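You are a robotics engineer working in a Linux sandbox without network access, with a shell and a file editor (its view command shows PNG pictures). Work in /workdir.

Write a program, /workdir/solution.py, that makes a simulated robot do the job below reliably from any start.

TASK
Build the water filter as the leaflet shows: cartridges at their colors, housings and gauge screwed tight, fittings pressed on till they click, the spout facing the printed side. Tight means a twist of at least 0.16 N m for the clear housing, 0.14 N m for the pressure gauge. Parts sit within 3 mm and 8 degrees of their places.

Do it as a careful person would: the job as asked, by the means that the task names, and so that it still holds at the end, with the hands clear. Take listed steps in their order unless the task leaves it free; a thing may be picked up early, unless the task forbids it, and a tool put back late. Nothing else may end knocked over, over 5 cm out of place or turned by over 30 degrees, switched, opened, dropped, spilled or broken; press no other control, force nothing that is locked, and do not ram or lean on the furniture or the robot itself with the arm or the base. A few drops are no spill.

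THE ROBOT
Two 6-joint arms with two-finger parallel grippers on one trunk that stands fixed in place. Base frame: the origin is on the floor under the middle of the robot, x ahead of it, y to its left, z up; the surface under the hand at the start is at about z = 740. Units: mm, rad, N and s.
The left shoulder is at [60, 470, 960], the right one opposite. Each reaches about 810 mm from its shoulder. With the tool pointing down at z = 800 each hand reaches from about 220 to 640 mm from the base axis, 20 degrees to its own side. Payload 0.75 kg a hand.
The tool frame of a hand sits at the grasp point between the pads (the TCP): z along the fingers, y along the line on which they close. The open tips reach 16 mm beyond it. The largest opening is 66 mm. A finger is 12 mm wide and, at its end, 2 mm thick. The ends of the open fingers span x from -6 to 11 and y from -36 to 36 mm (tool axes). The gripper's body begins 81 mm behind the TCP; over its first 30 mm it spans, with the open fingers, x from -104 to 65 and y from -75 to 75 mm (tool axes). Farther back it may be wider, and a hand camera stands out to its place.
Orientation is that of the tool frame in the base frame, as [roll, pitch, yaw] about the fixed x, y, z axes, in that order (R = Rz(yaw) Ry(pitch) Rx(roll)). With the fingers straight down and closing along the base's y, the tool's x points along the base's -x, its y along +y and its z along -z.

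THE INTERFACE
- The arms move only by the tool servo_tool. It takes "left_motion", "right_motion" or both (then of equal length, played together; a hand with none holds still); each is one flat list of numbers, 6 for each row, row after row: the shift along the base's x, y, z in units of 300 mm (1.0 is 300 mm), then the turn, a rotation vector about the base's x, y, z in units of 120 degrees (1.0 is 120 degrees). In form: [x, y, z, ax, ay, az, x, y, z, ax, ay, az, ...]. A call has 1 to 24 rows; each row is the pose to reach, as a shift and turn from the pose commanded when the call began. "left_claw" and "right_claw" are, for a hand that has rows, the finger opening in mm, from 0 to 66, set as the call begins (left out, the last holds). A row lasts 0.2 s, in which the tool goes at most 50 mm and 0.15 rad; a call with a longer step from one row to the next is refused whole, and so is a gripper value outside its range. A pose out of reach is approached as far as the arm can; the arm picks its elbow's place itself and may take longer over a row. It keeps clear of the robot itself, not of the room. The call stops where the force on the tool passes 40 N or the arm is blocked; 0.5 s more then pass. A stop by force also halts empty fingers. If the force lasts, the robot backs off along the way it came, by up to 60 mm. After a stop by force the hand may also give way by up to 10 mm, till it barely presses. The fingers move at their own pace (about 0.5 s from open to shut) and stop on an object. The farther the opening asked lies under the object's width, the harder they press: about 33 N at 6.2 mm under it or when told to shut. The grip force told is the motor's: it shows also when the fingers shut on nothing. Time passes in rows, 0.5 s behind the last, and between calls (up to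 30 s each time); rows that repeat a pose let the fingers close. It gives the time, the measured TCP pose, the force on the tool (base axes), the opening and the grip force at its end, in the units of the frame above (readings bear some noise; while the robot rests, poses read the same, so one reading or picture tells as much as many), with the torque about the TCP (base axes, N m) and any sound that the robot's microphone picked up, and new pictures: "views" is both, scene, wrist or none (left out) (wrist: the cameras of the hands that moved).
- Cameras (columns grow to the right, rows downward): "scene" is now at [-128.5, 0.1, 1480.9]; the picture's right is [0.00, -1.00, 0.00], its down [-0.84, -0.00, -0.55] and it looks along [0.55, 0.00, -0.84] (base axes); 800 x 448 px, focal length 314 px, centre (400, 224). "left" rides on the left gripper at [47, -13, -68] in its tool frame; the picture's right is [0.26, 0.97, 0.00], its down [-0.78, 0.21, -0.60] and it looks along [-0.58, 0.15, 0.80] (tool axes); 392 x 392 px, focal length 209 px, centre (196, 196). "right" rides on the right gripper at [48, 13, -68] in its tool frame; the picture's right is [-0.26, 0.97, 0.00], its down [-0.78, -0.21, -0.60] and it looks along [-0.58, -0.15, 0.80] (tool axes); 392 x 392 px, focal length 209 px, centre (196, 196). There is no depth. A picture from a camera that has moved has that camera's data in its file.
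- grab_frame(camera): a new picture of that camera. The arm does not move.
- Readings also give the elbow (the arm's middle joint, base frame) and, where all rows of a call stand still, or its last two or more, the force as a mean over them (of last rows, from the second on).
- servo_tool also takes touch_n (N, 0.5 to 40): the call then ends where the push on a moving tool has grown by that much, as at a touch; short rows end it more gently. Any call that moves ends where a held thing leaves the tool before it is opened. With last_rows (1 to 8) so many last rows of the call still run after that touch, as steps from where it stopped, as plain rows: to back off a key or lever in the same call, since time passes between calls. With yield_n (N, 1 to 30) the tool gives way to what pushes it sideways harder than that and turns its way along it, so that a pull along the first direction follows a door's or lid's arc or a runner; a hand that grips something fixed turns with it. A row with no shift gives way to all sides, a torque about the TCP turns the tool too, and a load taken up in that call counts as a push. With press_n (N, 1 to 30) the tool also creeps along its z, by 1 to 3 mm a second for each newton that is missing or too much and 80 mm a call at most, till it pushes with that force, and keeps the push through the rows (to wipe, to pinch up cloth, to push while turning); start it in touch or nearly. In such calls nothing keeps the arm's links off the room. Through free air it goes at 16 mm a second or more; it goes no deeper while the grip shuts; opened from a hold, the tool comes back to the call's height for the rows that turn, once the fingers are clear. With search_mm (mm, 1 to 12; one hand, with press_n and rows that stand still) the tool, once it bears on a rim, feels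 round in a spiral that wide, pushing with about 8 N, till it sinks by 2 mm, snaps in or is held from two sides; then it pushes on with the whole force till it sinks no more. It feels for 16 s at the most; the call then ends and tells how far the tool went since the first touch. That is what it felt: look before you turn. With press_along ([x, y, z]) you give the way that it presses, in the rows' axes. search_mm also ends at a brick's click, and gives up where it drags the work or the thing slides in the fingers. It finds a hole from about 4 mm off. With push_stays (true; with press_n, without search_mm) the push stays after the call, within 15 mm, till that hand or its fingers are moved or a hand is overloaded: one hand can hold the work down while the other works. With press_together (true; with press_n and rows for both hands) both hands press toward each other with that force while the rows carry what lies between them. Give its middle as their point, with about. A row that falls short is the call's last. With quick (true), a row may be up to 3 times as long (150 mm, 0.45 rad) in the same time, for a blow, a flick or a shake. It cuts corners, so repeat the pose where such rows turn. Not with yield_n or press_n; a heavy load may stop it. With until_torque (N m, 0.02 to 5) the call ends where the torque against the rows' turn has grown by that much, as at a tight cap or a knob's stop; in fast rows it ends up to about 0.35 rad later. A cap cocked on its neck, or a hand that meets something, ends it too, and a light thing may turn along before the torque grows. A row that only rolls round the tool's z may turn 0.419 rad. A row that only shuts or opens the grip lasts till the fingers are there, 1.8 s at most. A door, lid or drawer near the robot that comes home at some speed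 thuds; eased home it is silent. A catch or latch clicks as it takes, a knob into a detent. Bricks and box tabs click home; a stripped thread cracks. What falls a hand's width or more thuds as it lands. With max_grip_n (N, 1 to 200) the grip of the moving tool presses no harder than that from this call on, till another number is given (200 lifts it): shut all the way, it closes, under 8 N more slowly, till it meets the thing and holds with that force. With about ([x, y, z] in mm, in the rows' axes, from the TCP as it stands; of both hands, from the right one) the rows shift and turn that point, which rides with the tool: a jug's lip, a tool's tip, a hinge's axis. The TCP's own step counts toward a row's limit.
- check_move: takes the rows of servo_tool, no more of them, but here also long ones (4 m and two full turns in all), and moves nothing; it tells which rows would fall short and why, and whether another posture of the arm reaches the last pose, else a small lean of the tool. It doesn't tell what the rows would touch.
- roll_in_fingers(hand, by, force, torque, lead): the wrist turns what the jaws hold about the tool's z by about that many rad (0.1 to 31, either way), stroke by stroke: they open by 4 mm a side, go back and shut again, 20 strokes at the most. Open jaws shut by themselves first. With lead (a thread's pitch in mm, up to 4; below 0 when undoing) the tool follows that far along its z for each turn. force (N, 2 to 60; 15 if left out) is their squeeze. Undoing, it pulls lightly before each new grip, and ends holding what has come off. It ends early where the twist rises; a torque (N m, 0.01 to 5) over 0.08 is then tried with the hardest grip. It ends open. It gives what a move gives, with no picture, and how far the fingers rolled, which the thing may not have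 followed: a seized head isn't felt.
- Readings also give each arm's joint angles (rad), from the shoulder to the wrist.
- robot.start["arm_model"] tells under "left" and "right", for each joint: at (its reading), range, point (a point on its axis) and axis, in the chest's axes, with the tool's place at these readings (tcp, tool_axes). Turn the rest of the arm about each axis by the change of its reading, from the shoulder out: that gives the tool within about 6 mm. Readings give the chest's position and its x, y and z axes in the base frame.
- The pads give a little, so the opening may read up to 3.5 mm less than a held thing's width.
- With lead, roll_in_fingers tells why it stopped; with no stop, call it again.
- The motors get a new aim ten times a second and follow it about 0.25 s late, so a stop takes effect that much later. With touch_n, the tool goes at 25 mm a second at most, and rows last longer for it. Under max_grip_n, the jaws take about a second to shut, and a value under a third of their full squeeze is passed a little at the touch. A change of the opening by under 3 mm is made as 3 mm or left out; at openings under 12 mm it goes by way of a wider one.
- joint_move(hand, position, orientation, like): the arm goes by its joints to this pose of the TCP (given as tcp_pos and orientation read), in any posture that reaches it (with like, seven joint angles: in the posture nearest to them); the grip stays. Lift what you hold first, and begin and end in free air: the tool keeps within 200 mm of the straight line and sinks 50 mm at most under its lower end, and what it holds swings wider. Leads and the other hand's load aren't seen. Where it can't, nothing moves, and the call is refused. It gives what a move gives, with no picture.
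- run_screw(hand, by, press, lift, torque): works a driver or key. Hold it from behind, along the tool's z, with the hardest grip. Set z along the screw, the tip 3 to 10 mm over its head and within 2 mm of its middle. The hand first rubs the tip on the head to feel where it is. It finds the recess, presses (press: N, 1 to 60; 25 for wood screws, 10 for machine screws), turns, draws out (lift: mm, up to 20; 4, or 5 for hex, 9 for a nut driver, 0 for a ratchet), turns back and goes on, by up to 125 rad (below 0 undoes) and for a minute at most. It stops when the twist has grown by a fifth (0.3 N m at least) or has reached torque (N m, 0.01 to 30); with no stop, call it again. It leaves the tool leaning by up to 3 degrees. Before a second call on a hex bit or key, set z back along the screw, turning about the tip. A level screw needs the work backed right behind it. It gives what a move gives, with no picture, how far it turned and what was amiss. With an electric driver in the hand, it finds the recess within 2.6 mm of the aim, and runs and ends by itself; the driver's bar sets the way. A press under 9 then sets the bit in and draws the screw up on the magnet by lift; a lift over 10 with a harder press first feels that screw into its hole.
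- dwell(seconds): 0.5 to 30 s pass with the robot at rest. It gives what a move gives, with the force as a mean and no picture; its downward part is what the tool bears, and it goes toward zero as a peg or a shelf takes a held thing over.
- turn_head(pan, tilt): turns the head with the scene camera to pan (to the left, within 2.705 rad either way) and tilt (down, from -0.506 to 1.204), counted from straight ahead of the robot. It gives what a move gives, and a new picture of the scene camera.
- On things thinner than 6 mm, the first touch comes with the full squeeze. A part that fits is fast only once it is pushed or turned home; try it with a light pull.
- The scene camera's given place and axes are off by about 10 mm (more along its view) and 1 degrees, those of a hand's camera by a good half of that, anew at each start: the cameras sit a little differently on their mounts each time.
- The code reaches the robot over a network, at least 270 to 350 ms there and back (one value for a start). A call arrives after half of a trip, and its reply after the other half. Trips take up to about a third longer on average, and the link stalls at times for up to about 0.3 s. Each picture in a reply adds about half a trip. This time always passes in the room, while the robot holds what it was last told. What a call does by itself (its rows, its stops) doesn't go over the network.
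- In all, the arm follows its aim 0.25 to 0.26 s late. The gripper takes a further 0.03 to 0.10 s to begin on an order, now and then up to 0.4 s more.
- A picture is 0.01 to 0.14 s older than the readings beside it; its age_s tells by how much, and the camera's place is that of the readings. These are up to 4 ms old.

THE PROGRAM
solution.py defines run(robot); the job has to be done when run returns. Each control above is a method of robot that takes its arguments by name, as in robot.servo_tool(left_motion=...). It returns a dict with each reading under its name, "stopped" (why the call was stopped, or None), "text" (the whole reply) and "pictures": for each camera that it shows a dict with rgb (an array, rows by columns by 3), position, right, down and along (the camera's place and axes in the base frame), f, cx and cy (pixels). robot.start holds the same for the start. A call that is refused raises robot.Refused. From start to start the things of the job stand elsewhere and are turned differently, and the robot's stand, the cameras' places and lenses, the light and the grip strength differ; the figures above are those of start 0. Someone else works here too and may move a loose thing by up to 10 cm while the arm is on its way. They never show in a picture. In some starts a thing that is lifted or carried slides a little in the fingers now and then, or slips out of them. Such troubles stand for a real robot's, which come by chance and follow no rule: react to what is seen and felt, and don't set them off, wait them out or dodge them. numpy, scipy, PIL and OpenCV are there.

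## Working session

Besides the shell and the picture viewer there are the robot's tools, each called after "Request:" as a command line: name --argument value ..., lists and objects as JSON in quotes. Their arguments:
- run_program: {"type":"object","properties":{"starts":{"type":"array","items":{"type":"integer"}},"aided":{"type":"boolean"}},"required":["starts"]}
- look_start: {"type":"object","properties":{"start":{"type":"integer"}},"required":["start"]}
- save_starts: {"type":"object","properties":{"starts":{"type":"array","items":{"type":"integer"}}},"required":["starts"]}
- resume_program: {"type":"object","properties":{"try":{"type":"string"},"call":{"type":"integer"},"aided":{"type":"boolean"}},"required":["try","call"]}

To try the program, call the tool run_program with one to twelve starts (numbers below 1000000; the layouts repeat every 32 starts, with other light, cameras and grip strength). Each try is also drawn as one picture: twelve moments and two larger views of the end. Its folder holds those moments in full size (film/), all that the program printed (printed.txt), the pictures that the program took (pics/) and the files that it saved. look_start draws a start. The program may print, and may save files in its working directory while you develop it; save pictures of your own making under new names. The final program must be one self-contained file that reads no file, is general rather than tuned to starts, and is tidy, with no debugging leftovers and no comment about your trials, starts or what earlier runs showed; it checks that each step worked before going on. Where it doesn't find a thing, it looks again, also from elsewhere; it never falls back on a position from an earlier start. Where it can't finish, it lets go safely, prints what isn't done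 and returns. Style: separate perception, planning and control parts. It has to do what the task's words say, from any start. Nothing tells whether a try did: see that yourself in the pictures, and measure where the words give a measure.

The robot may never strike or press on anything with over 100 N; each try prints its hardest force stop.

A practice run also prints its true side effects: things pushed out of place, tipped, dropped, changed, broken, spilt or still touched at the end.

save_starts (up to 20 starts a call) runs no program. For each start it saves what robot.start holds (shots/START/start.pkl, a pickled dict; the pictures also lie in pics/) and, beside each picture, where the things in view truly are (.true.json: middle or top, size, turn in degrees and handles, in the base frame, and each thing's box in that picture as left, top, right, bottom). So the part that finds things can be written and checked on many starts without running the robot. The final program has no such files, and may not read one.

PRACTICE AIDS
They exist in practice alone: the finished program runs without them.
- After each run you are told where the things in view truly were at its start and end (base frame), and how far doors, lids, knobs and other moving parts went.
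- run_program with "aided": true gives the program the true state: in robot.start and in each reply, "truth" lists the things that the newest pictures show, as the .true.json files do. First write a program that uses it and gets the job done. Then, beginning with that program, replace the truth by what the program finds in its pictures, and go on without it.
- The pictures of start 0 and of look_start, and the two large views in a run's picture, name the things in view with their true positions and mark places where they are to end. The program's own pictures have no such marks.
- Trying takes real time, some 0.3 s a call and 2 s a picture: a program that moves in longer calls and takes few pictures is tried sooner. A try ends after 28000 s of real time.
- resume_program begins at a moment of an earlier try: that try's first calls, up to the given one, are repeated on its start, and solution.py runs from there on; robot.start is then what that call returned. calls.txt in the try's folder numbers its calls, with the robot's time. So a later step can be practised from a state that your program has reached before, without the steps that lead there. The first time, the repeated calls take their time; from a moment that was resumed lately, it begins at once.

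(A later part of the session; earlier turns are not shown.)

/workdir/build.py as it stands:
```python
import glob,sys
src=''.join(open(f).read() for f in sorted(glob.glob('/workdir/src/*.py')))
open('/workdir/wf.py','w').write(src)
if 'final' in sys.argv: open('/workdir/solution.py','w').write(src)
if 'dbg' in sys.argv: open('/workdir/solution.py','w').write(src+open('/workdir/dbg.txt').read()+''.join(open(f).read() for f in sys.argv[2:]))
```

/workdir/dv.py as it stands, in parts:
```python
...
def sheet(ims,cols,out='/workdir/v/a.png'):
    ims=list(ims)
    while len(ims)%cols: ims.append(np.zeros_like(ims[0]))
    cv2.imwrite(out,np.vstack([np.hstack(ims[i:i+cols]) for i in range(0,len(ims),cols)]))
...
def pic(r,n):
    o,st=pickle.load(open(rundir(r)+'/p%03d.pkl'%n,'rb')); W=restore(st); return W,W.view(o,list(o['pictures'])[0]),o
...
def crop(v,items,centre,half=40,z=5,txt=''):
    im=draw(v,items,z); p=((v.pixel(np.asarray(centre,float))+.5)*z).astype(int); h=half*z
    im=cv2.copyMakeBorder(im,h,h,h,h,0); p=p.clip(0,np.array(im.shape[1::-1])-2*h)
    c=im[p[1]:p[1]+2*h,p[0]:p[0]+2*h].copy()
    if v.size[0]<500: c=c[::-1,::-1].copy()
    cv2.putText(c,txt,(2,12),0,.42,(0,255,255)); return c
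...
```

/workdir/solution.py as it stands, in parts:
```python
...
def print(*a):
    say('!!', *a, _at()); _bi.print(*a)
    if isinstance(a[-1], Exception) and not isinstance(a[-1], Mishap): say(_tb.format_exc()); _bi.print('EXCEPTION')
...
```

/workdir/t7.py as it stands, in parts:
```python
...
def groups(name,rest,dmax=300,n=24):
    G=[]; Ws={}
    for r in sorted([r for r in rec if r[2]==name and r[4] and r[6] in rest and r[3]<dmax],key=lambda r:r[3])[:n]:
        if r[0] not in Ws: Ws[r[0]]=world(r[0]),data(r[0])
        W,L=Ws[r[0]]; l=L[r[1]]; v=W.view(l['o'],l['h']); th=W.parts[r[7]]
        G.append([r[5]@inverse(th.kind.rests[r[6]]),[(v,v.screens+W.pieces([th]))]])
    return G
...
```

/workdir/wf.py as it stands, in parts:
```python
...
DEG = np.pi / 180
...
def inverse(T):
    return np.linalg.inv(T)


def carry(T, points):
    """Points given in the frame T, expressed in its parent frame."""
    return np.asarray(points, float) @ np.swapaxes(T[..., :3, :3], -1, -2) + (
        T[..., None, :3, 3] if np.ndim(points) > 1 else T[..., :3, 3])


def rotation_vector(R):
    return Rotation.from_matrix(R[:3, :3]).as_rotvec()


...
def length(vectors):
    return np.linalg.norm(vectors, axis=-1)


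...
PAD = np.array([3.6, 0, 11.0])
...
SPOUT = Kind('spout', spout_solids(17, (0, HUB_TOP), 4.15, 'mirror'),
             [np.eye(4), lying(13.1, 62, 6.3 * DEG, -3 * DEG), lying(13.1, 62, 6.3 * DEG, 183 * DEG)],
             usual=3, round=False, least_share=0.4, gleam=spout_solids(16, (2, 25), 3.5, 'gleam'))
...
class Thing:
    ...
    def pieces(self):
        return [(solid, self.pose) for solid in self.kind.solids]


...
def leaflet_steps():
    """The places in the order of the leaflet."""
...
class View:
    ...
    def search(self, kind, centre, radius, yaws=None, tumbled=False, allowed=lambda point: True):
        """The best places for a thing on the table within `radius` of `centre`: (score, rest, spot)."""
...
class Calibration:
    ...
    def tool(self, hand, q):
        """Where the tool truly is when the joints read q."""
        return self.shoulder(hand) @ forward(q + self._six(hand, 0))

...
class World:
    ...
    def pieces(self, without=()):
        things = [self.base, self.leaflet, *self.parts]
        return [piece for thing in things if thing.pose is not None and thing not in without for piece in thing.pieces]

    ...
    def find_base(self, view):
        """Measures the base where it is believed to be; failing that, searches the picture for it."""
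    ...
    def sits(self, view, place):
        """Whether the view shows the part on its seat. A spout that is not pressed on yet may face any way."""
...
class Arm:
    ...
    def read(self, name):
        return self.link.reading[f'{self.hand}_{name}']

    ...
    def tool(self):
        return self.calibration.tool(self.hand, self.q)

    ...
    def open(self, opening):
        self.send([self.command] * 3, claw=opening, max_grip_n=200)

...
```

```bash
cd /workdir && awk '/STEP inlet elbow/{f=1} /STEP red/{f=0} f' runs/042_start40/t.txt | cut -c1-175 | tail -32; echo; awk '/STEP clear housing of stage 3/{f=1} f' runs/042_start43/t.txt | grep -v "base p" | cut -c1-175 | head -50
```

```text
    glide left 0.2 [ 0.1 -0.8 -0.2 -0.2  0.1 -0.1] F 0.4 [113 p25 581s]
    gripped w 29.2 err [-0.3 -1.   0.  -0.3  0.2 -0.1] q [ 47.  31. 108.   2.  48.   8.] [114 p25 583s]
    held p26 inlet elbow share 0.94 n106 [ 0.1  0.2  0.1  0.  -0.1  0. ] est-true [-12.5   4.3   2.2] tilt 91/90 Tyaw 91
    glide left 2.3 [-0.   0.7 -2.3  0.   0.2  0.1] F 11.3 [121 p26 597s]
STEP inlet elbow    [124 p26 601s]
    base p27 share 1.00 n250 moved [-0.1  0.   0. ] est-true [-6.  -3.2] -0.0
    refine p28 inlet elbow r5 ok share 0.78 n67 [ 324.9 -496. ] rest 2 est-true [-12.7   3.4   1.6] tilt 91/90 Tyaw 91
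  pick inlet elbow right cost 4.8 grasp 185 w 38.4 lean 50>40 to [ 340. -510.] rest 0 [129 p28 623s]
    refine p29 inlet elbow r5 ok share 0.50 n39 [ 324.6 -496.5] rest 2 est-true [-13.    2.9   1.6] tilt 91/90 Tyaw 91
    glide left -0.7 [ 1.8  0.3  0.7 -0.2 -0.2 -0.1] F -1.2 [137 p29 631s]
    gripped w 37.5 err [ 0.   0.1  0.4  0.  -0.   0.1] q [ 17.  40. 112. -31.  71. 164.] [139 p29 633s]
    held p30 inlet elbow share 0.67 n71 [-0.2 -0.9  0.7 -0.1 -0.6  0.9] est-true [-1.2 -8.1  0.6] tilt 2/1 Tyaw -117
    glide left 2.6 [ 0.3 -0.3 -2.6  0.   0.2 -0. ] F 11.1 [147 p30 651s]
STEP inlet elbow    [150 p30 655s]
    base p31 share 1.00 n250 moved [-0.  0. -0.] est-true [-6.  -3.2] -0.0
    refine p32 inlet elbow r5 ok share 1.00 n77 [ 340.7 -509.3] rest 0 est-true [ 0.1 -7.8 -0.1] tilt 0/0 Tyaw -118
  pick inlet elbow right cost 0.1 grasp 129 w 21.2 lean 0>0 to [ 337.7 -100.1] rest None [155 p32 670s]
    refine p33 inlet elbow r5 ok share 0.99 n82 [ 340.6 -509.2] rest 0 est-true [ 0.  -7.6 -0.1] tilt 0/0 Tyaw -118
    glide left -0.3 [ 0.7 -0.1  0.3 -0.1 -0.2  0.2] F -1.4 [161 p33 676s]
    gripped w 19.4 err [ 0.6  0.2  0.8 -0.1 -0.3  0.2] q [ -8.  16. 134.   1.  28.  54.] [162 p33 677s]
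    base p34 share 0.96 n255 moved [-0.4  0.2 -0. ] est-true [-6.4 -3.4] -0.1
    held p34 inlet elbow share 0.93 n94 [-0.4  0.2  0.6  0.3  0.6 -0.5] est-true [ 4.2  7.8 -0.5] tilt 0/1 Tyaw -1
    enter left 0.0 [-0.6 -0.   4.   0.1 -0.   0.1] F -1.5 q [53. 35. 88.  1. 55. -3.] [176 p34 701s]
    glide left 0.8 [-0.8 -0.5 -0.8  0.1 -0.3 -0.4] F 10.5 [182 p34 709s]
    base p35 share 0.95 n258 moved [ 0.3 -0.   0. ] est-true [-6.2 -3.2] -0.1
    held p35 inlet elbow share 0.92 n95 [-0.5 -0.1 -0.8 -0.1  1.7 -7.1] est-true [ 5.3  6.6 -0.1] tilt 0/1 Tyaw -7
      heard snap
    press True dz -1.1 F 12.7 ft [7.3, 9.8, 19.4] [187 p35 723s]
STEP inlet elbow part   [190 p35 727s]
    base p36 share 0.97 n390 moved [-0.2 -0.3 -0. ] est-true [-6.1 -3.6] -0.1
    measure p36 inlet elbow ok share 0.89 n74 [-0.1  0.1  0.7  0.   0.9 -7.3] est-true [4.7 6.9 0.5] tilt 0/1 Tyaw -7
    sits True [191 p36 728s]

STEP clear housing of stage 3    [1222 p154 3467s]
    refine p156 clear housing r2 ok share 0.82 n152 [ 681.9 -376.9] rest 1 est-true [-2.4 -1.8  0.8] tilt 90/90
  pick clear housing right cost 8.0 grasp 75 w 56.5 lean 36>70 to [295. -60.] rest 0 [1227 p156 3483s]
    refine p157 clear housing r5 ok share 0.73 n158 [ 681.9 -377.1] rest 1 est-true [-2.4 -2.   0.8] tilt 90/90
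    glide left -0.6 [-0.6  0.8  0.6  0.1  0.   0. ] F -1.1 [1234 p157 3494s]
    gripped w 54.9 err [-0.  -0.3  1.   0.1  0.   0.2] q [ 19.  66.  42. -35.  67. -34.] [1236 p157 3496s]
      STOP stopped in row 9 (right hand): the held thing left the tool; the commanded pose is now the
!! Mishap: stopped in row 9 (right hand): the held thing left the tool; the commanded pose is now the measured one [1238 p157 3501s]
STEP clear housing of stage 3    [1243 p157 3508s]
    discover p158 [('clear housing', [812.0, -505.0])]
    refine p160 clear housing r25 ok share 0.96 n77 [ 810.  -502.4] rest 1 est-true [-2.3 -1.3 -0.2] tilt 90/90
    identify clear housing True 1 [1249 p160 3524s]
!! Mishap: no hand can take the clear housing [1249 p160 3525s]
STEP clear housing of stage 3    [1255 p160 3534s]
    refine p163 clear housing r25 ok share 0.93 n81 [ 809.9 -502.3] rest 1 est-true [-2.4 -1.2 -0.2] tilt 90/90
    identify clear housing True 1 [1261 p163 3547s]
!! Mishap: no hand can take the clear housing [1261 p163 3548s]
STEP clear housing of stage 3    [1267 p163 3558s]
    refine p166 clear housing r25 ok share 0.99 n78 [ 809.9 -502.8] rest 1 est-true [-2.4 -1.7 -0.2] tilt 90/90
    identify clear housing True 1 [1273 p166 3570s]
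!! Mishap: no hand can take the clear housing [1273 p166 3571s]
STEP clear housing of stage 3    [1278 p166 3577s]
    refine p169 clear housing r25 ok share 0.98 n79 [ 809.9 -502.7] rest 1 est-true [-2.4 -1.6 -0.2] tilt 90/90
    identify clear housing True 1 [1284 p169 3590s]
!! Mishap: no hand can take the clear housing [1284 p169 3591s]
STEP clear housing of stage 3    [1290 p169 3601s]
    refine p172 clear housing r25 ok share 0.99 n79 [ 810.  -502.9] rest 1 est-true [-2.3 -1.8 -0.2] tilt 90/90
    identify clear housing True 1 [1296 p172 3615s]
!! Mishap: no hand can take the clear housing [1296 p172 3615s]
STEP clear housing of stage 3    [1302 p172 3625s]
    refine p175 clear housing r25 ok share 0.89 n71 [ 809.5 -502.6] rest 1 est-true [-2.9 -1.6 -0.2] tilt 90/90
    identify clear housing True 1 [1307 p175 3637s]
!! Mishap: no hand can take the clear housing [1307 p175 3638s]
STEP clear housing of stage 3    [1312 p175 3646s]
    refine p178 clear housing r25 ok share 0.99 n79 [ 809.9 -502.6] rest 1 est-true [-2.4 -1.5 -0.2] tilt 90/90
    identify clear housing True 1 [1318 p178 3660s]
!! Mishap: no hand can take the clear housing [1318 p178 3661s]
STEP clear housing of stage 3    [1323 p178 3669s]
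    refine p181 clear housing r25 ok share 0.94 n84 [ 809.6 -502.5] rest 1 est-true [-2.7 -1.4 -0.2] tilt 90/90
    identify clear housing True 1 [1329 p181 3682s]
!! Mishap: no hand can take the clear housing [1329 p181 3683s]
STEP clear housing of stage 3    [1335 p181 3692s]
    refine p184 clear housing r25 ok share 0.99 n72 [ 810.2 -502.9] rest 1 est-true [-2.1 -1.8 -0.2] tilt 90/90
    identify clear housing True 1 [1341 p184 3704s]
!! Mishap: no hand can take the clear housing [1341 p184 3705s]
!! Not done, or not surely: clear housing of stage 3, spout [1346 p184 3713s]
```

```bash
cd /workdir && cat x_sp.py x_only.py; cat > t78.py <<'E'
from dv import *
import re
def C(d): return {int(l.split()[0]):(l.split()[1],np.array(l.split()[2:],float)) for l in open(d+'/c.txt')}
for d in sorted(glob.glob(sys.argv[1]+'_*')):
    L=open(d+'/t.txt').read().split('\n'); c=C(d)
    I=[i for i,l in enumerate(L) if l.startswith('STEP spout part seen')]
    for i in I:
        j=next((k for k in range(i+1,len(L)) if L[k].startswith('STEP')),len(L)); B=L[i:j]
        g=[l for l in B if 'gripped' in l]; p=[l for l in B if 'press ' in l]
        if not g or not p: continue
        n0,pn=map(int,re.search(r'\[(\d+) p(\d+) \d+s\]$',g[0]).groups()); n1=int(re.search(r'\[(\d+) p\d+ \d+s\]$',p[0])[1])
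        before=[l for l in L[:i] if 'measure p' in l][-1]; after=[l for l in L[j:] if 'measure p' in l][0]
        W,v,o=pic(d.split('/')[1],pn); h='left' if c[n0][0]=='l' else 'right'
        T0=W.calibration.tool(h,c[n0][1][6:12]*DEG); f=T0[:3,2]*(1,1,0); f/=length(f); R=np.array([f,np.cross((0,0,1),f),(0,0,1)])
        print(d[5:],'before est',before.split(']')[0].split()[-1],'true',before.split()[-1],'after true',after.split()[-1],'q',c[n0][1][6:12].round())
        for n in range(n0+1,n1+1):
            if n in c:
                T=W.calibration.tool(h,c[n][1][6:12]*DEG); print('     ',n,(R@(carry(T,PAD)-carry(T0,PAD))).round(1),(R@rotation_vector(T@inverse(T0))/DEG).round(1),(R@c[n][1][12:15]).round())
E
python3 t78.py runs/042 > /tmp/o.txt; grep before /tmp/o.txt; grep -A14 "start33 \|start37 " /tmp/o.txt
```

```text
def MAKE(robot):
    return _resumed(robot, '035_start27/s1671.pkl')
def SETUP(job):
    def go():
        world = job.world; place = job.places[-1]; thing = place.part
        def tell(tag):
            for view in job.views_of(carry(world.base.pose @ place.seat, (0, 0, 60))):
                world.find_base(view); world.sits(view, place)
                say(tag, [(t['name'], t['centre'], t['yaw']) for t in _S['truth'] if 'spout' in t['name'] or 'base' in t['name']])
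        tell('before')
        grasps = [g for g in grasps_of(SPOUT) if g.final]
        found = job.planner.best_pose(thing.pose @ np.array([g.tool for g in grasps]), 56, job.planner.relief(thing))
        arm, T = job.use(found[0]), found[1]
        job.travel(arm, arm.posture(raised(backed(T, HOVER), 4)), 56)
        job.close_on(arm, T, grasps[0])
        held = inverse(arm.tool) @ thing.pose
        P = thing.pose.copy()
        for a in (2, 4, 6, 8, 10):
            goal = P @ rot_z(a * DEG) @ inverse(held)
            arm.settle(goal, held[:3, 3], 0.7, 3)
            job.look(arm)
            say(a, arm.error(goal, held[:3, 3]) / np.repeat((1, DEG), 3), arm.read('ft_force'), np.array(arm.read('wrist_torque')) * 100, [(t['name'], t['centre'], t['yaw']) for t in _S['truth'] if 'spout' in t['name'] or 'base' in t['name']])
        job.let_go(arm, 56)
        tell('after')
    job.run = go

ONLY = [SPOUT]
def SETUP(job):
    adv = job.advance
    job.advance = lambda place: place.kind not in ONLY or adv(place)
042_start32 before est 1.6 true 2 after true 1 q [  44.   45.   86.   61.   49. -105.]
042_start33 before est 4.7 true 5 after true -6 q [-30.  43.  90. -58.  53. 117.]
042_start35 before est 3.1 true 3 after true -2 q [-32.  30. 118. -75.  42. 134.]
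042_start37 before est 4.8 true 3 after true -4 q [  2.  60.  54. -45.  83. 120.]
042_start38 before est 0.4 true 2 after true 0 q [-27.  44.  89. -52.  64. 126.]
042_start40 before est 0.1 true 0 after true 0 q [-26.  58.  59. -42.  80. 123.]
042_start44 before est 3.3 true 3 after true 1 q [ 43.  61.  53.  50.  61. -95.]
042_start45 before est 1.4 true 2 after true 0 q [  53.   38.  100.   79.   30. -112.]
042_start47 before est -5.4 true -6 after true 0 q [  41.   31.  116.   94.   35. -129.]
042_start48 before est 3. true 3 after true 4 q [  44.   62.   51.   47.   67. -100.]
042_start48 before est 4. true 4 after true 2 q [  44.   63.   49.   46.   68. -100.]
042_start82 before est -2.8 true -9 after true -7 q [  43.   30.  118.   86.   35. -134.]
042_start33 before est 4.7 true 5 after true -6 q [-30.  43.  90. -58.  53. 117.]
      1450 [ 0.1 -0.5  0. ] [ 1.1 -0.1 -1.3] [ -2. -11.   4.]
      1451 [ 0.  -0.5 -0. ] [ 1.  -0.2 -2.6] [ -1. -15.   6.]
      1452 [-0.  -0.4  0. ] [ 0.9 -0.3 -3.4] [ -1. -16.   6.]
      1453 [ 0.  -0.  -0.1] [ 0.9 -0.3 -3.7] [ -2. -16.   5.]
      1454 [ 0.1 -0.2 -0.2] [ 0.5  0.2 -3.7] [ -3. -13.   5.]
      1455 [ 0.8 -0.1 -0.3] [ 0.9  0.9 -4.3] [-5.  0. 14.]
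      1456 [ 1.  -0.1 -0.5] [ 1.5  1.7 -4.9] [-5. -3. 18.]
      1457 [ 1.  -0.2 -0.8] [ 1.8  2.2 -5.5] [-6.  3. 19.]
      1458 [ 1.3 -0.3 -2.3] [ 2.5  2.9 -6.3] [-5.  5. 20.]
      1459 [ 1.5 -0.5 -4.1] [ 3.   3.9 -6.8] [-6.  9. 21.]
      1460 [ 1.9 -0.3 -5.2] [ 3.5  4.4 -7.4] [-5. 19. 23.]
      1461 [ 2.2 -1.5 -8. ] [ 3.7  5.7 -7.7] [-3. 19. 22.]
042_start35 before est 3.1 true 3 after true -2 q [-32.  30. 118. -75.  42. 134.]
      1552 [ 0.  -0.1 -0. ] [ 0.3  0.1 -0.6] [ -4. -10.   5.]
--
042_start37 before est 4.8 true 3 after true -4 q [  2.  60.  54. -45.  83. 120.]
      1399 [ 0.  -0.2  0.2] [-0.1  0.6 -1.3] [  6. -24.   4.]
      1400 [ 0.7 -0.5  0.1] [ 0.3  0.3 -3.1] [  8. -24.   4.]
      1401 [ 0.7 -0.3  0.1] [ 0.8  0.3 -3.4] [-0.  3.  4.]
      1402 [ 0.6 -0.9  0.2] [ 0.7  0.4 -3.6] [  8. -21.   4.]
      1403 [ 0.  -0.2  0.3] [ 0.3  0.2 -4.1] [  8. -25.   5.]
      1404 [ 0.3 -0.7 -0.4] [ 0.5  1.7 -5.2] [-2. -6. 16.]
      1405 [ 0.5 -0.7 -0.8] [ 0.6  3.  -6. ] [-5.  5. 17.]
      1406 [ 0.8 -0.4 -2.9] [ 0.7  4.5 -6.6] [-6. 10. 20.]
042_start38 before est 0.4 true 2 after true 0 q [-27.  44.  89. -52.  64. 126.]
      1474 [ 0.6 -0.3 -0.3] [ 0.3  0.8 -0.9] [-5. -2. 14.]
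      1475 [ 0.6 -0.5 -0.4] [ 0.9  1.7 -1.6] [-4. -1. 18.]
      1476 [ 0.6  0.1 -1.5] [ 1.2  2.7 -1.9] [-6. 13. 18.]
042_start40 before est 0.1 true 0 after true 0 q [-26.  58.  59. -42.  80. 123.]
      1532 [-0.1  0.3 -1.2] [ 0.1  1.2 -0.4] [-3. -5. 14.]
```

```bash
cd /workdir && cat > t79.py <<'E'
from dv import *
ims=[]
for r,n in (('042_start82',159),('042_start82',161),('042_start82',169),('042_start82',171),('042_start33',169),('042_start37',162)):
    W,v,o=pic(r,n); W.find_base(v); t=[t for t in W.parts if t.kind is SPOUT][0]; p=leaflet_steps()[-1]; p.part=t
    W.sits(v,p)
    ims.append(crop(v,[(SPOUT.solids,t.pose,W.pieces([t])+v.screens)],carry(t.pose,(10,0,70)),100,2,'%s p%d %.0f'%(r[9:],n,-p.turn_left/DEG)))
sheet(ims,3)
E
python3 t79.py
```

```text
(no output)
```

View /workdir/v/a.png

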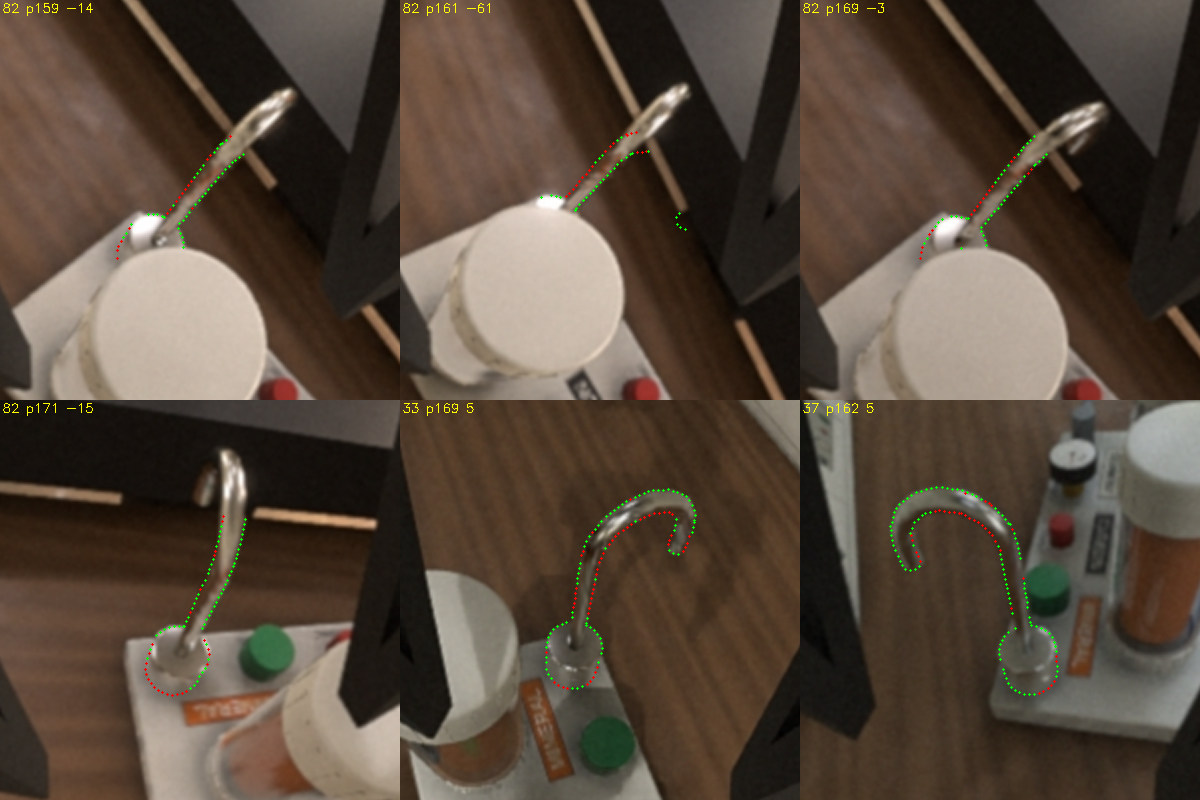

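```bash
cd /workdir && wc -l src/*.py && cat src/50_job.py
```

```text
   115 src/00_geometry.py
   147 src/10_models.py
   198 src/12_parts.py
   353 src/20_view.py
    91 src/22_calibration.py
   331 src/24_world.py
   154 src/30_space.py
   370 src/32_planner.py
   279 src/40_control.py
   563 src/50_job.py
  2601 total


# ============================================================================================= job

PARKED = {hand: solve_arm(rot_z(side * 50 * DEG) @ pose(280, 0, 130) @ rot_y(np.pi)) for hand, side in zip(HANDS, (1, -1))}
SCREW_TORQUE = 0.36
# How deep a part has to be on before it is let go (mm), and how hard it is pushed to get there (N).
ENGAGEMENT = {SEAL: (5, 4), CAP: (2, 4), GAUGE: (4.5, 8), HOUSING: (98, 6), **{kind: (10, 6) for kind in CARTRIDGES}}
SCREW_GRIPS = {GAUGE: (PLATE_TOP + 37, 52.0), HOUSING: (PLATE_TOP + 125, MAX_OPENING)}


@dataclass
class Load:
    """A part in a hand, with its pose in the tool frame."""
    arm: Arm
    thing: Thing
    grasp: Grasp
    held: np.ndarray

    @property
    def pose(self):
        return self.arm.tool @ self.held

    @property
    def mouth(self):
        return self.held[:3, 3]

    def tool_for(self, part_pose):
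        return part_pose @ inverse(self.held)

    def is_held(self):
        return -0.25 * self.grasp.width - 2 < self.arm.width - self.grasp.width < 4 and self.arm.width > 2.5


class Job:
    """Surveys the table, brings the base within reach and works through the leaflet, checking each step."""

    def __init__(self, robot):
        self.link = Link(robot)
        self.world = World(robot.start)
        self.planner = Planner(self.world)
        self.arms = {hand: Arm(self.link, hand, self.world.calibration) for hand in HANDS}
        self.places = leaflet_steps()

    def run(self):
        if self.persist(self.survey, 3):
            self.persist(self.position_base, 5)
            for place in self.places:
                self.link.clicked = False
                if not self.persist(lambda: self.advance(place), 10) and place.part is None:
                    break
        self.recover()
        left = [str(place) for place in self.places if not place.done]
        print('Not done, or not surely: ' + ', '.join(left) if left else 'The filter is built.')

    def persist(self, step, mishaps):
        """Repeats a step until it tells that its aim is reached; False if that fails too often."""
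        self.planner.restlessness = 0.0
        for _ in range(mishaps + 14):
            try:
                if step():
                    return True
            except TROUBLES as mishap:
                print('Mishap:', mishap)
                self.planner.restlessness += 0.5
                self.recover()
                mishaps -= 1
                if not mishaps:
                    break
        return False

    def recover(self):
        """Lets go, draws both hands back and parks them."""
        for arm in self.arms.values():
            try:
                if not self.is_parked(arm):
                    arm.relax()
                    arm.open(min(arm.width + 12, MAX_OPENING))
                    arm.line(backed(arm.tool, 30))
            except TROUBLES as mishap:
                print('Could not draw back:', mishap)
            try:
                self.park(arm)
            except TROUBLES as mishap:
                print('Could not park:', mishap)

    # ---- getting about and looking

    def travel(self, arm, goal, opening=None, load=None):
        """Moves over everything to a posture, empty (setting the opening) or with a load."""
        if load is None:
            way = self.planner.route(arm.hand, arm.q, goal, self.planner.relief(), max(opening or 0, arm.width))
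        else:
            way = self.planner.route(arm.hand, arm.q, goal, self.planner.relief(load.thing), arm.width,
                                     carry(load.held, load.thing.kind.skin))
        if way is None:
            raise Mishap('there is no free way')
        arm.follow(way, claw=opening)

    @staticmethod
    def is_parked(arm):
        return np.abs(arm.q - PARKED[arm.hand]).max() < 0.1

    def park(self, arm):
        if not self.is_parked(arm):
            self.travel(arm, PARKED[arm.hand])
            arm.resync()

    def use(self, hand):
        """The arm of this hand, once the other is out of its way."""
        self.park(self.arms[HANDS[hand == HANDS[0]]])
        return self.arms[hand]

    def look(self, arm):
        return self.world.view(arm.photograph(), arm.hand)

    def look_from(self, hand, q):
        self.travel(self.use(hand), q, MAX_OPENING)
        return self.look(self.arms[hand])

    def views_of(self, point, distance, slant=0.0, count=1):
        """Pictures of a point from different sides; each is taken when it is asked for."""
        return (self.look_from(*outlook) for outlook in self.planner.outlooks(point, distance, slant, count))

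    def look_at_base(self, arm):
        view = self.look(arm)
        if not self.world.find_base(view):
            raise Mishap('the base is not where it was')
        return view

    def overview(self):
        for arm in self.arms.values():
            self.park(arm)
        view = self.world.view(self.link.overview(), 'scene')
        self.world.find_base(view)
        self.world.review(view)
        return view

    def survey(self):
        """Finds furniture, base and parts, and calibrates both arms by looking at the base."""
        world = self.world
        for arm in self.arms.values():
            self.park(arm)
        overview = self.link.overview()
        world.find_furniture(world.view(overview, 'scene'))
        if not world.find_base(world.view(overview, 'scene')):
            raise Mishap('the base is not in sight')
        world.review(world.view(overview, 'scene'))
        readings = {hand: [] for hand in HANDS}
        for hand in HANDS:
            for q in self.planner.calibration_postures(hand, self.planner.relief(), 6):
                self.travel(self.use(hand), q, MAX_OPENING)
                readings[hand].append(self.arms[hand].photograph())
        if min(world.calibrate(overview, readings).values()) < 4:
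            raise Mishap('too few good views of the base')
        for thing in world.loose():
            thing.pose = None
        world.find_furniture(world.view(overview, 'scene'))
        world.review(world.view(overview, 'scene'))
        for hand in HANDS:
            for reading in readings[hand]:
                world.inspect(world.view(reading, hand))
        return True

    def take_stock(self):
        """Checks where all loose parts are. While one is missing, the hands' cameras search the table, then the base."""
        world, overview = self.world, self.overview()
        self.confirm(overview)
        for side, (x, y) in product((1, -1), ((620, 380), (620, 110), (330, 110), (330, 380))):
            for view in self.views_of(np.array([x, side * y, TABLE_Z]), 320) if world.missing() else []:
                world.inspect(view)
                world.discover(view, (x, side * y), 260)
                self.confirm()
        for x in (-100, 0, 100):
            if world.missing() and world.tumbled:
                point = carry(world.base.pose, (x, 0, BOSS_TOP))
                views = list(filter(world.find_base, self.views_of(point, 250, 25 * DEG, 2)))
                for thing in world.missing() if len(views) > 1 else []:
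                    world.identify(views, thing, point)
        if world.missing():
            world.refuted.clear()
            world.tumbled = True

    def confirm(self, overview=None):
        """Looks closely at each part that has only been guessed; for a wrong guess the overview may offer another."""
        world = self.world
        for _ in range(3 + len(world.doubtful())):
            for thing in world.doubtful()[:1]:
                if not self.examine(thing):
                    world.disprove(thing)
                    if overview:
                        world.discover(overview, *WORK_AREA)
        for thing in world.doubtful():
            thing.pose = None

    def examine(self, thing):
        """Looks down on a part, from two sides if it may lie askew; tells whether it is there.

        The gauge is looked at aslant, as its dial hides its body from straight above.
        """
        world, point = self.world, carry(thing.pose, thing.kind.middle)
        slant = 25 * DEG if thing.kind is GAUGE else 15 * DEG * world.tumbled
        views = list(self.views_of(point, 260, slant, 1 + world.tumbled))
        if len(views) > 1:
            return world.identify(views, thing, point)
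        if not views or not world.refine(views[0], thing, UNCONFIRMED):
            return False
        world.inspect(views[0])
        return True

    # ---- picking and putting

    def plan(self, things, place, clearing):
        """The part that is easiest to move, and its move."""
        postures = {hand: arm.q for hand, arm in self.arms.items()}
        moves = [(thing, self.planner.transfer(thing, place, postures, clearing)) for thing in things]
        return min([item for item in moves if item[1] is not None], key=lambda item: item[1].cost, default=(None, None))

    def scout(self, thing, move):
        """Looks at a part from near where the hand is to take it; failing that, from above."""
        world = self.world
        lookout = self.planner.lookout(move.hand, thing.pose @ move.turn @ move.grasp.tool, thing)
        if lookout is not None:
            view = self.look_from(move.hand, lookout)
            if world.refine(view, thing, thing.doubt) or world.refine(view, thing, 60):
                return world.inspect(view)
        if not self.examine(thing):
            thing.pose = None
            raise Mishap(f'the {thing.kind.name} is not where it was')

    def close_on(self, arm, T, grasp):
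        """Goes in from hovering and grips; gives the pose aimed at, which is higher if the fingertips touch down early."""
        arm.settle(raised(backed(T, HOVER), 4), PAD, 1.0, 4)
        arm.line(raised(T, 4), 6)
        left = arm.glide(T, PAD)
        if left > 4:
            raise Mishap('the fingers met something')
        T = raised(T, left + 2) if left > 0.6 else T
        arm.settle(T, PAD, 0.9, 3)
        arm.grip(grasp.force)
        return T

    def pick(self, thing, move):
        arm, grasp, before = self.use(move.hand), move.grasp, thing.pose
        self.travel(arm, arm.posture(raised(backed(before @ move.turn @ grasp.tool, HOVER), 4)), grasp.opening)
        if not self.world.refine(self.look(arm), thing, 5) or (np.abs(between(before, thing.pose)) > np.repeat((12, 0.25), 3)).any():
            thing.doubt = UNCONFIRMED
            raise Mishap(f'the {thing.kind.name} is not where it was')
        T = self.close_on(arm, thing.pose @ move.turn @ grasp.tool, grasp)
        off = between(arm.tool @ pose(*PAD), T @ pose(*PAD)) * (1, 0, 1, 0, 1, not thing.kind.round)
        load = Load(arm, thing, grasp, pose(*PAD) @ twist(off) @ pose(*-PAD) @ inverse(grasp.tool))
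        if not load.is_held():
            thing.doubt = UNCONFIRMED
            raise Mishap(f'the fingers missed the {thing.kind.name}')
        return load

    @staticmethod
    def draw_out(load):
        """Draws a part out from under the edge of the robot's platform, so that it can be lifted."""
        way = CLEAR_OF_PLATFORM - carry(load.pose, load.thing.kind.vertices)[:, 0].min()
        if way > 0:
            load.arm.line(pose(way, 0, 3) @ load.arm.tool, 5)

    def check_load(self, load, view):
        """Makes sure that the part is still held, and measures how it sits in the fingers if the view shows that."""
        if not load.is_held():
            raise Mishap(f'the {load.thing.kind.name} slipped away')
        load.thing.pose = load.pose
        fit = self.world.measure_held(view, load.thing, load.arm.tool @ pose(*PAD))
        if fit is not None:
            load.thing.pose, load.held = fit.pose, inverse(load.arm.tool) @ fit.pose

    def put_down(self, load, target, rest):
        arm, thing = load.arm, load.thing
        self.travel(arm, arm.posture(raised(load.tool_for(target), 20)), load=load)
        self.check_load(load, self.look(arm))
        T = load.tool_for(target)
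        arm.line(raised(T, 6), 5)
        arm.settle(raised(T, 6), PAD, 1.2, 4)
        arm.glide(raised(T, -2), PAD, 2.5, 3)
        spot = load.pose @ inverse(thing.kind.rests[rest])
        thing.pose, thing.rest, thing.doubt = on_table(*spot[:2, 3], heading(spot)) @ thing.kind.rests[rest], rest, 5.0
        self.let_go(arm, load.grasp.opening)

    @staticmethod
    def let_go(arm, opening):
        arm.relax()
        arm.open(opening)
        arm.line(backed(arm.tool, HOVER), 8)

    def shift(self, things, place, clearing=None, depth=2):
        """Moves one of the parts one step toward its place, or else something that keeps the hands from them."""
        thing, move = self.plan(things, place, clearing)
        if move is not None:
            self.scout(thing, move)
            thing, move = self.plan([thing], place, clearing)
        if move is None:
            for thing in things if depth else []:
                obstacle, base = self.planner.obstacle(thing), clearing.base if clearing else self.world.base.pose
                if obstacle is not None:
                    area = [(drum(170, 0, 1, 'mask'), thing.spot)] + (clearing.pieces if clearing else built(base, self.places))
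                    return self.shift([obstacle], self.place_of(obstacle), Clearing(area, base), depth - 1)
            for thing in things:
                thing.doubt = UNCONFIRMED
            raise Mishap(f'no hand can take the {place.kind.name}')
        load = self.pick(thing, move)
        try:
            self.draw_out(load)
            if move.rest is None:
                self.insert(load, place, inverse(self.world.base.pose @ place.mount(place.release)) @ move.target)
            else:
                self.put_down(load, move.target, move.rest)
        except TROUBLES:
            if thing.mount is None:
                self.get_rid_of(load)
            raise

    def get_rid_of(self, load):
        """After a mishap, puts down what the hand still holds; a part that is not put down has to be looked for."""
        arm, thing = load.arm, load.thing
        for _ in range(3):
            refuge = load.is_held() and self.planner.refuge(arm.hand, arm.q, thing, load.held, load.grasp.opening)
            try:
                if refuge:
                    return self.put_down(load, *refuge)
            except TROUBLES as mishap:
                print('Mishap:', mishap)
                self.planner.restlessness += 0.5
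        thing.pose, self.world.tumbled = None, True

    # ---- the base

    def position_base(self):
        """Drags the base to where the hands can work on it and makes room around it; tells whether all stands well."""
        self.take_stock()
        drags = ((way, blockers, self.planner.base_grasp(way, blockers)) for way, blockers in self.planner.base_drags(self.places))
        way, blockers, hold = next((drag for drag in drags if drag[2] is not None), ([self.world.base.pose], [], None))
        blockers += self.planner.hemmed_in(way[-1], self.places)
        if blockers:
            area = [(BASE.solids[0], T) for T in way] + built(way[-1], self.places)
            self.shift(blockers[:1], self.place_of(blockers[0]), Clearing(area, way[-1]))
        elif hold is not None:
            self.drag(way, *hold)
        return hold is None and not blockers

    def place_of(self, thing):
        return next(place for place in self.places if place.kind is thing.kind and place.part is None)

    def drag(self, way, hand, grasp):
        world, arm = self.world, self.use(hand)
        self.travel(arm, arm.posture(raised(backed(world.base.pose @ grasp.tool, HOVER), 4)), MAX_OPENING)
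        self.look_at_base(arm)
        if length(between(way[0], world.base.pose)[:2]) > 10:
            raise Mishap('the base is not where it was')
        self.close_on(arm, world.base.pose @ grasp.tool, grasp)
        held = inverse(arm.tool) @ world.base.pose
        if abs(arm.width - grasp.width) > 5:
            raise Mishap('the fingers missed the base')
        try:
            arm.haul([blend(A, B, share) @ inverse(held) for A, B in zip(way, way[1:]) for share in (0.5, 1)])
        finally:
            world.move_base(8, 5, arm.tool @ held)
        self.let_go(arm, MAX_OPENING)

    # ---- building

    def advance(self, place):
        """Does the next thing that the place needs; tells whether it is done."""
        place.fixed |= place.fixing == 'press' and self.link.clicked
        if place.part is None:
            self.fetch(place)
        elif not place.seen:
            self.verify(place)
        elif place.kind is SPOUT and not (place.pressed and abs(place.turn_left) < 3 * DEG):
            self.true_up(place)
        elif place.fixing == 'press':
            self.press_with_fingertips(place)
        else:
            self.screw(place)
        return place.done

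    def fetch(self, place):
        """Moves a part toward its place; one that is caught askew comes first."""
        self.take_stock()
        things = self.world.loose(place.kind)
        if not things:
            raise Mishap(f'no {place.kind.name} is in sight')
        self.shift([thing for thing in things if thing.rest is None] or things, place)

    def opening_of(self, place, view=None):
        """The pose of a part that just meets its place; a cartridge that it goes over is measured first."""
        T = self.world.base.pose @ place.mount(place.entry)
        if place.kind in (CAP, HOUSING):
            under = next(other for other in self.places if other.xy == place.xy and other.kind in CARTRIDGES)
            T[:2, 3] = self.world.centre_of(view if place.kind is CAP else None, under)[:2]
        return T

    def insert(self, load, place, turn):
        """Brings the part onto its port or post, presses a fitting on, and lets go."""
        arm = load.arm
        self.travel(arm, arm.posture(raised(load.tool_for(self.opening_of(place) @ turn), 15)), load=load)
        for offset in ((0, 0), (0, 0), (0, 0), (1.3, 0), (0, 1.3), (-1.3, 0), (0, -1.3)):
            T = pose(*offset) @ load.tool_for(self.opening_of(place, self.look_with(load)) @ turn)
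            if length(arm.error(T, load.mouth)[:2]) > 12:
                self.travel(arm, arm.posture(raised(T, 15)), load=load)
            elif self.engage(load, place, turn, T):
                break
        else:
            raise Mishap(f'the {place} does not go on')
        place.part, load.thing.mount = load.thing, place.seat
        self.world.move_base(0, 0)
        if place.fixing == 'press' and place.kind is not SPOUT:
            self.press(arm, load.mouth, 30, 32)
        self.let_go(arm, load.grasp.opening)

    def true_up(self, place):
        """Grips the spout, which stands loose on its port, and turns it; if it faced nearly right, presses it on."""
        world, found = self.world, self.planner.swivelling(place)
        if found is None:
            raise Mishap(f'no hand reaches the {place}')
        arm, grasp, mount, turn = self.use(found[0]), *found[1:]
        self.travel(arm, arm.posture(raised(backed(world.base.pose @ mount @ grasp.tool, HOVER), 4)), grasp.opening)
        self.look_at_base(arm)
        place.seen, held = False, inverse(grasp.tool)
        self.close_on(arm, world.base.pose @ mount @ grasp.tool, grasp)
        way = arm.tool @ held @ rot_z(turn * np.linspace(0.2, 1, 5)) @ grasp.tool
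        if abs(turn) > 6 * DEG:
            arm.follow([arm.posture(T) for T in way])
        arm.settle(way[-1], held[:3, 3], 0.4, 5)
        if abs(place.turn_left) <= 6 * DEG:
            place.pressed = True
            self.press(arm, held[:3, 3], 30, 32)
        self.let_go(arm, grasp.opening)

    def engage(self, load, place, turn, T):
        """Lowers the part, which meets its place with the tool at T. If it does not go on, lifts it and gives False."""
        arm, (depth, push) = load.arm, ENGAGEMENT.get(place.kind, (6, 9))
        arm.line(raised(T, 12), 5)
        arm.settle(raised(T, 12), load.mouth, 1.5, 3)
        if arm.enter(T, load.mouth, 4, push) < 2:
            if place.release < place.entry - 4:
                T = load.tool_for(self.world.base.pose @ place.mount(place.release) @ turn)
                arm.glide(T, load.mouth, 5 if place.kind is HOUSING else 3, push)
            if self.link.clicked:
                return True
            self.look_with(load)
            if load.pose[2, 3] < TABLE_Z + place.entry - depth:
                return True
        arm.line(raised(arm.tool, max(0, place.entry + TABLE_Z + 15 - load.pose[2, 3])), 6)
        return False

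    def look_with(self, load):
        """Measures the base, and the part in the hand."""
        load.thing.pose = load.pose
        view = self.look_at_base(load.arm)
        self.check_load(load, view)
        return view

    def verify(self, place):
        """Makes sure by sight that the part sits on its place. If it is seen askew or elsewhere, it is loose again."""
        world, thing, views = self.world, place.part, []
        at_hand = [self.look(arm) for arm in self.arms.values() if not self.is_parked(arm) and place.kind is not SPOUT]
        point = carry(world.base.pose @ place.seat, thing.kind.middle)
        for view in filter(world.find_base, chain(at_hand, self.views_of(point, 200, 35 * DEG, 2))):
            place.seen = world.sits(view, place)
            if place.seen:
                return
            views.append(view)
        if len(views) > 1 and not place.fixed:
            thing.pose, thing.mount, world.tumbled = None, None, True
            if not world.caught(views[-2:], place):
                self.take_stock()
            if thing.pose is not None:
                place.part = None
        if place.part is not None:
            world.seat(place)
        raise Mishap(f'the {place} does not sit well')

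    def press(self, arm, point, most, most_read=np.inf):
        """Pushes down ever harder until it clicks, or the hand slides. A leaning hand pushes a little along itself."""
        q, start = arm.q, arm.tool
        for force in np.arange(6, most + 1, 3):
            if self.link.clicked or length(arm.error(start, point)[:3]) > 8 or length(arm.read('ft_force')) > most_read:
                break
            try:
                arm.send([arm.strain(q, force * np.r_[0.4 * start[:2, 2], -1], point)] * 2)
            except Overload:
                break

    def press_with_fingertips(self, place):
        thing, (tools, opening) = place.part, pushes_of(place.kind)
        found = self.planner.best_way(thing.pose @ tools[:, None], opening, self.planner.relief(thing), lean_weight=3.0)
        if found is None:
            raise Mishap(f'no hand reaches the {place}')
        arm, tool = self.use(found[0]), tools[found[1]]
        self.travel(arm, arm.posture(raised(backed(thing.pose @ tool, HOVER), 8)), opening)
        self.look_at_base(arm)
        T = thing.pose @ tool
        arm.settle(raised(backed(T, HOVER), 8), FINGERTIP, 1.0, 4)
        arm.line(raised(T, 8), 6)
        place.seen = False
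        arm.enter(T, FINGERTIP, 6, 4)
        arm.grip(200)
        self.press(arm, FINGERTIP, 39)
        arm.relax()
        arm.open(opening)
        arm.line(raised(arm.tool, 4))
        arm.line(backed(arm.tool, HOVER), 8)
        if not self.link.clicked:
            raise Mishap(f'the {place} does not click')

    def screw(self, place):
        """Turns the part on, stroke by stroke, until it is tight."""
        world, thing = self.world, place.part
        height, opening = SCREW_GRIPS[thing.kind]
        found = self.planner.screwing(carry(world.base.pose, (*place.xy, height)), opening, self.planner.relief(thing))
        if found is None:
            raise Mishap(f'no hand can turn the {place}')
        arm, first, last = self.use(found[0]), *found[1:]

        def stance(z, roll):
            return np.r_[arm.posture(pose(*carry(world.base.pose, (*place.xy, z))) @ rot_y(np.pi))[:5], roll]

        def bear_down(force):
            arm.send([arm.strain(stance(arm.tool[2, 3] - TABLE_Z, arm.q[5]), (0, 0, -force), TCP)])

        self.travel(arm, stance(height + HOVER, first), opening)
        self.look_at_base(arm)
        T = world.calibration.tool(arm.hand, stance(height, first))
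        arm.settle(raised(T, HOVER), TCP, 1.0, 4)
        place.seen = False
        arm.line(T, 6)
        for _ in range(int(5.5 * 2 * np.pi / (last - first)) + 2):
            arm.settle(T, TCP)
            arm.grip(20)
            if abs(arm.width - 2 * thing.kind.radius) > 5:
                raise Mishap(f'the fingers missed the {place}')
            while arm.q[5] < last - 0.1:
                bear_down(3)
                if not arm.roll(min(60 * DEG, last - arm.q[5]), 0.15, until_torque=0.15):
                    bear_down(8)
                    place.fixed = self.tighten(arm)
                    if place.fixed:
                        arm.open(opening)
                        arm.line(raised(T @ rot_z(arm.q[5] - first), HOVER), 8)
                        return
            arm.relax()
            arm.open(opening)
            arm.roll(first - arm.command[5], 0.39)
        raise Mishap(f'the {place} does not get tight')

    @staticmethod
    def tighten(arm):
        """Raises the twist well over what counts as tight; False if the part just turns on."""
        start = arm.q[5]
        arm.grip(200)
        while arm.twisting() < SCREW_TORQUE and arm.q[5] < min(start + 20 * DEG, JOINT_HIGH[5] - 4 * DEG):
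            arm.roll((SCREW_TORQUE - arm.twisting()) / STIFFNESS[5] + 0.4 * DEG, 0.02)
        return arm.twisting() > 0.75 * SCREW_TORQUE


def run(robot):
    Job(robot).run()
```

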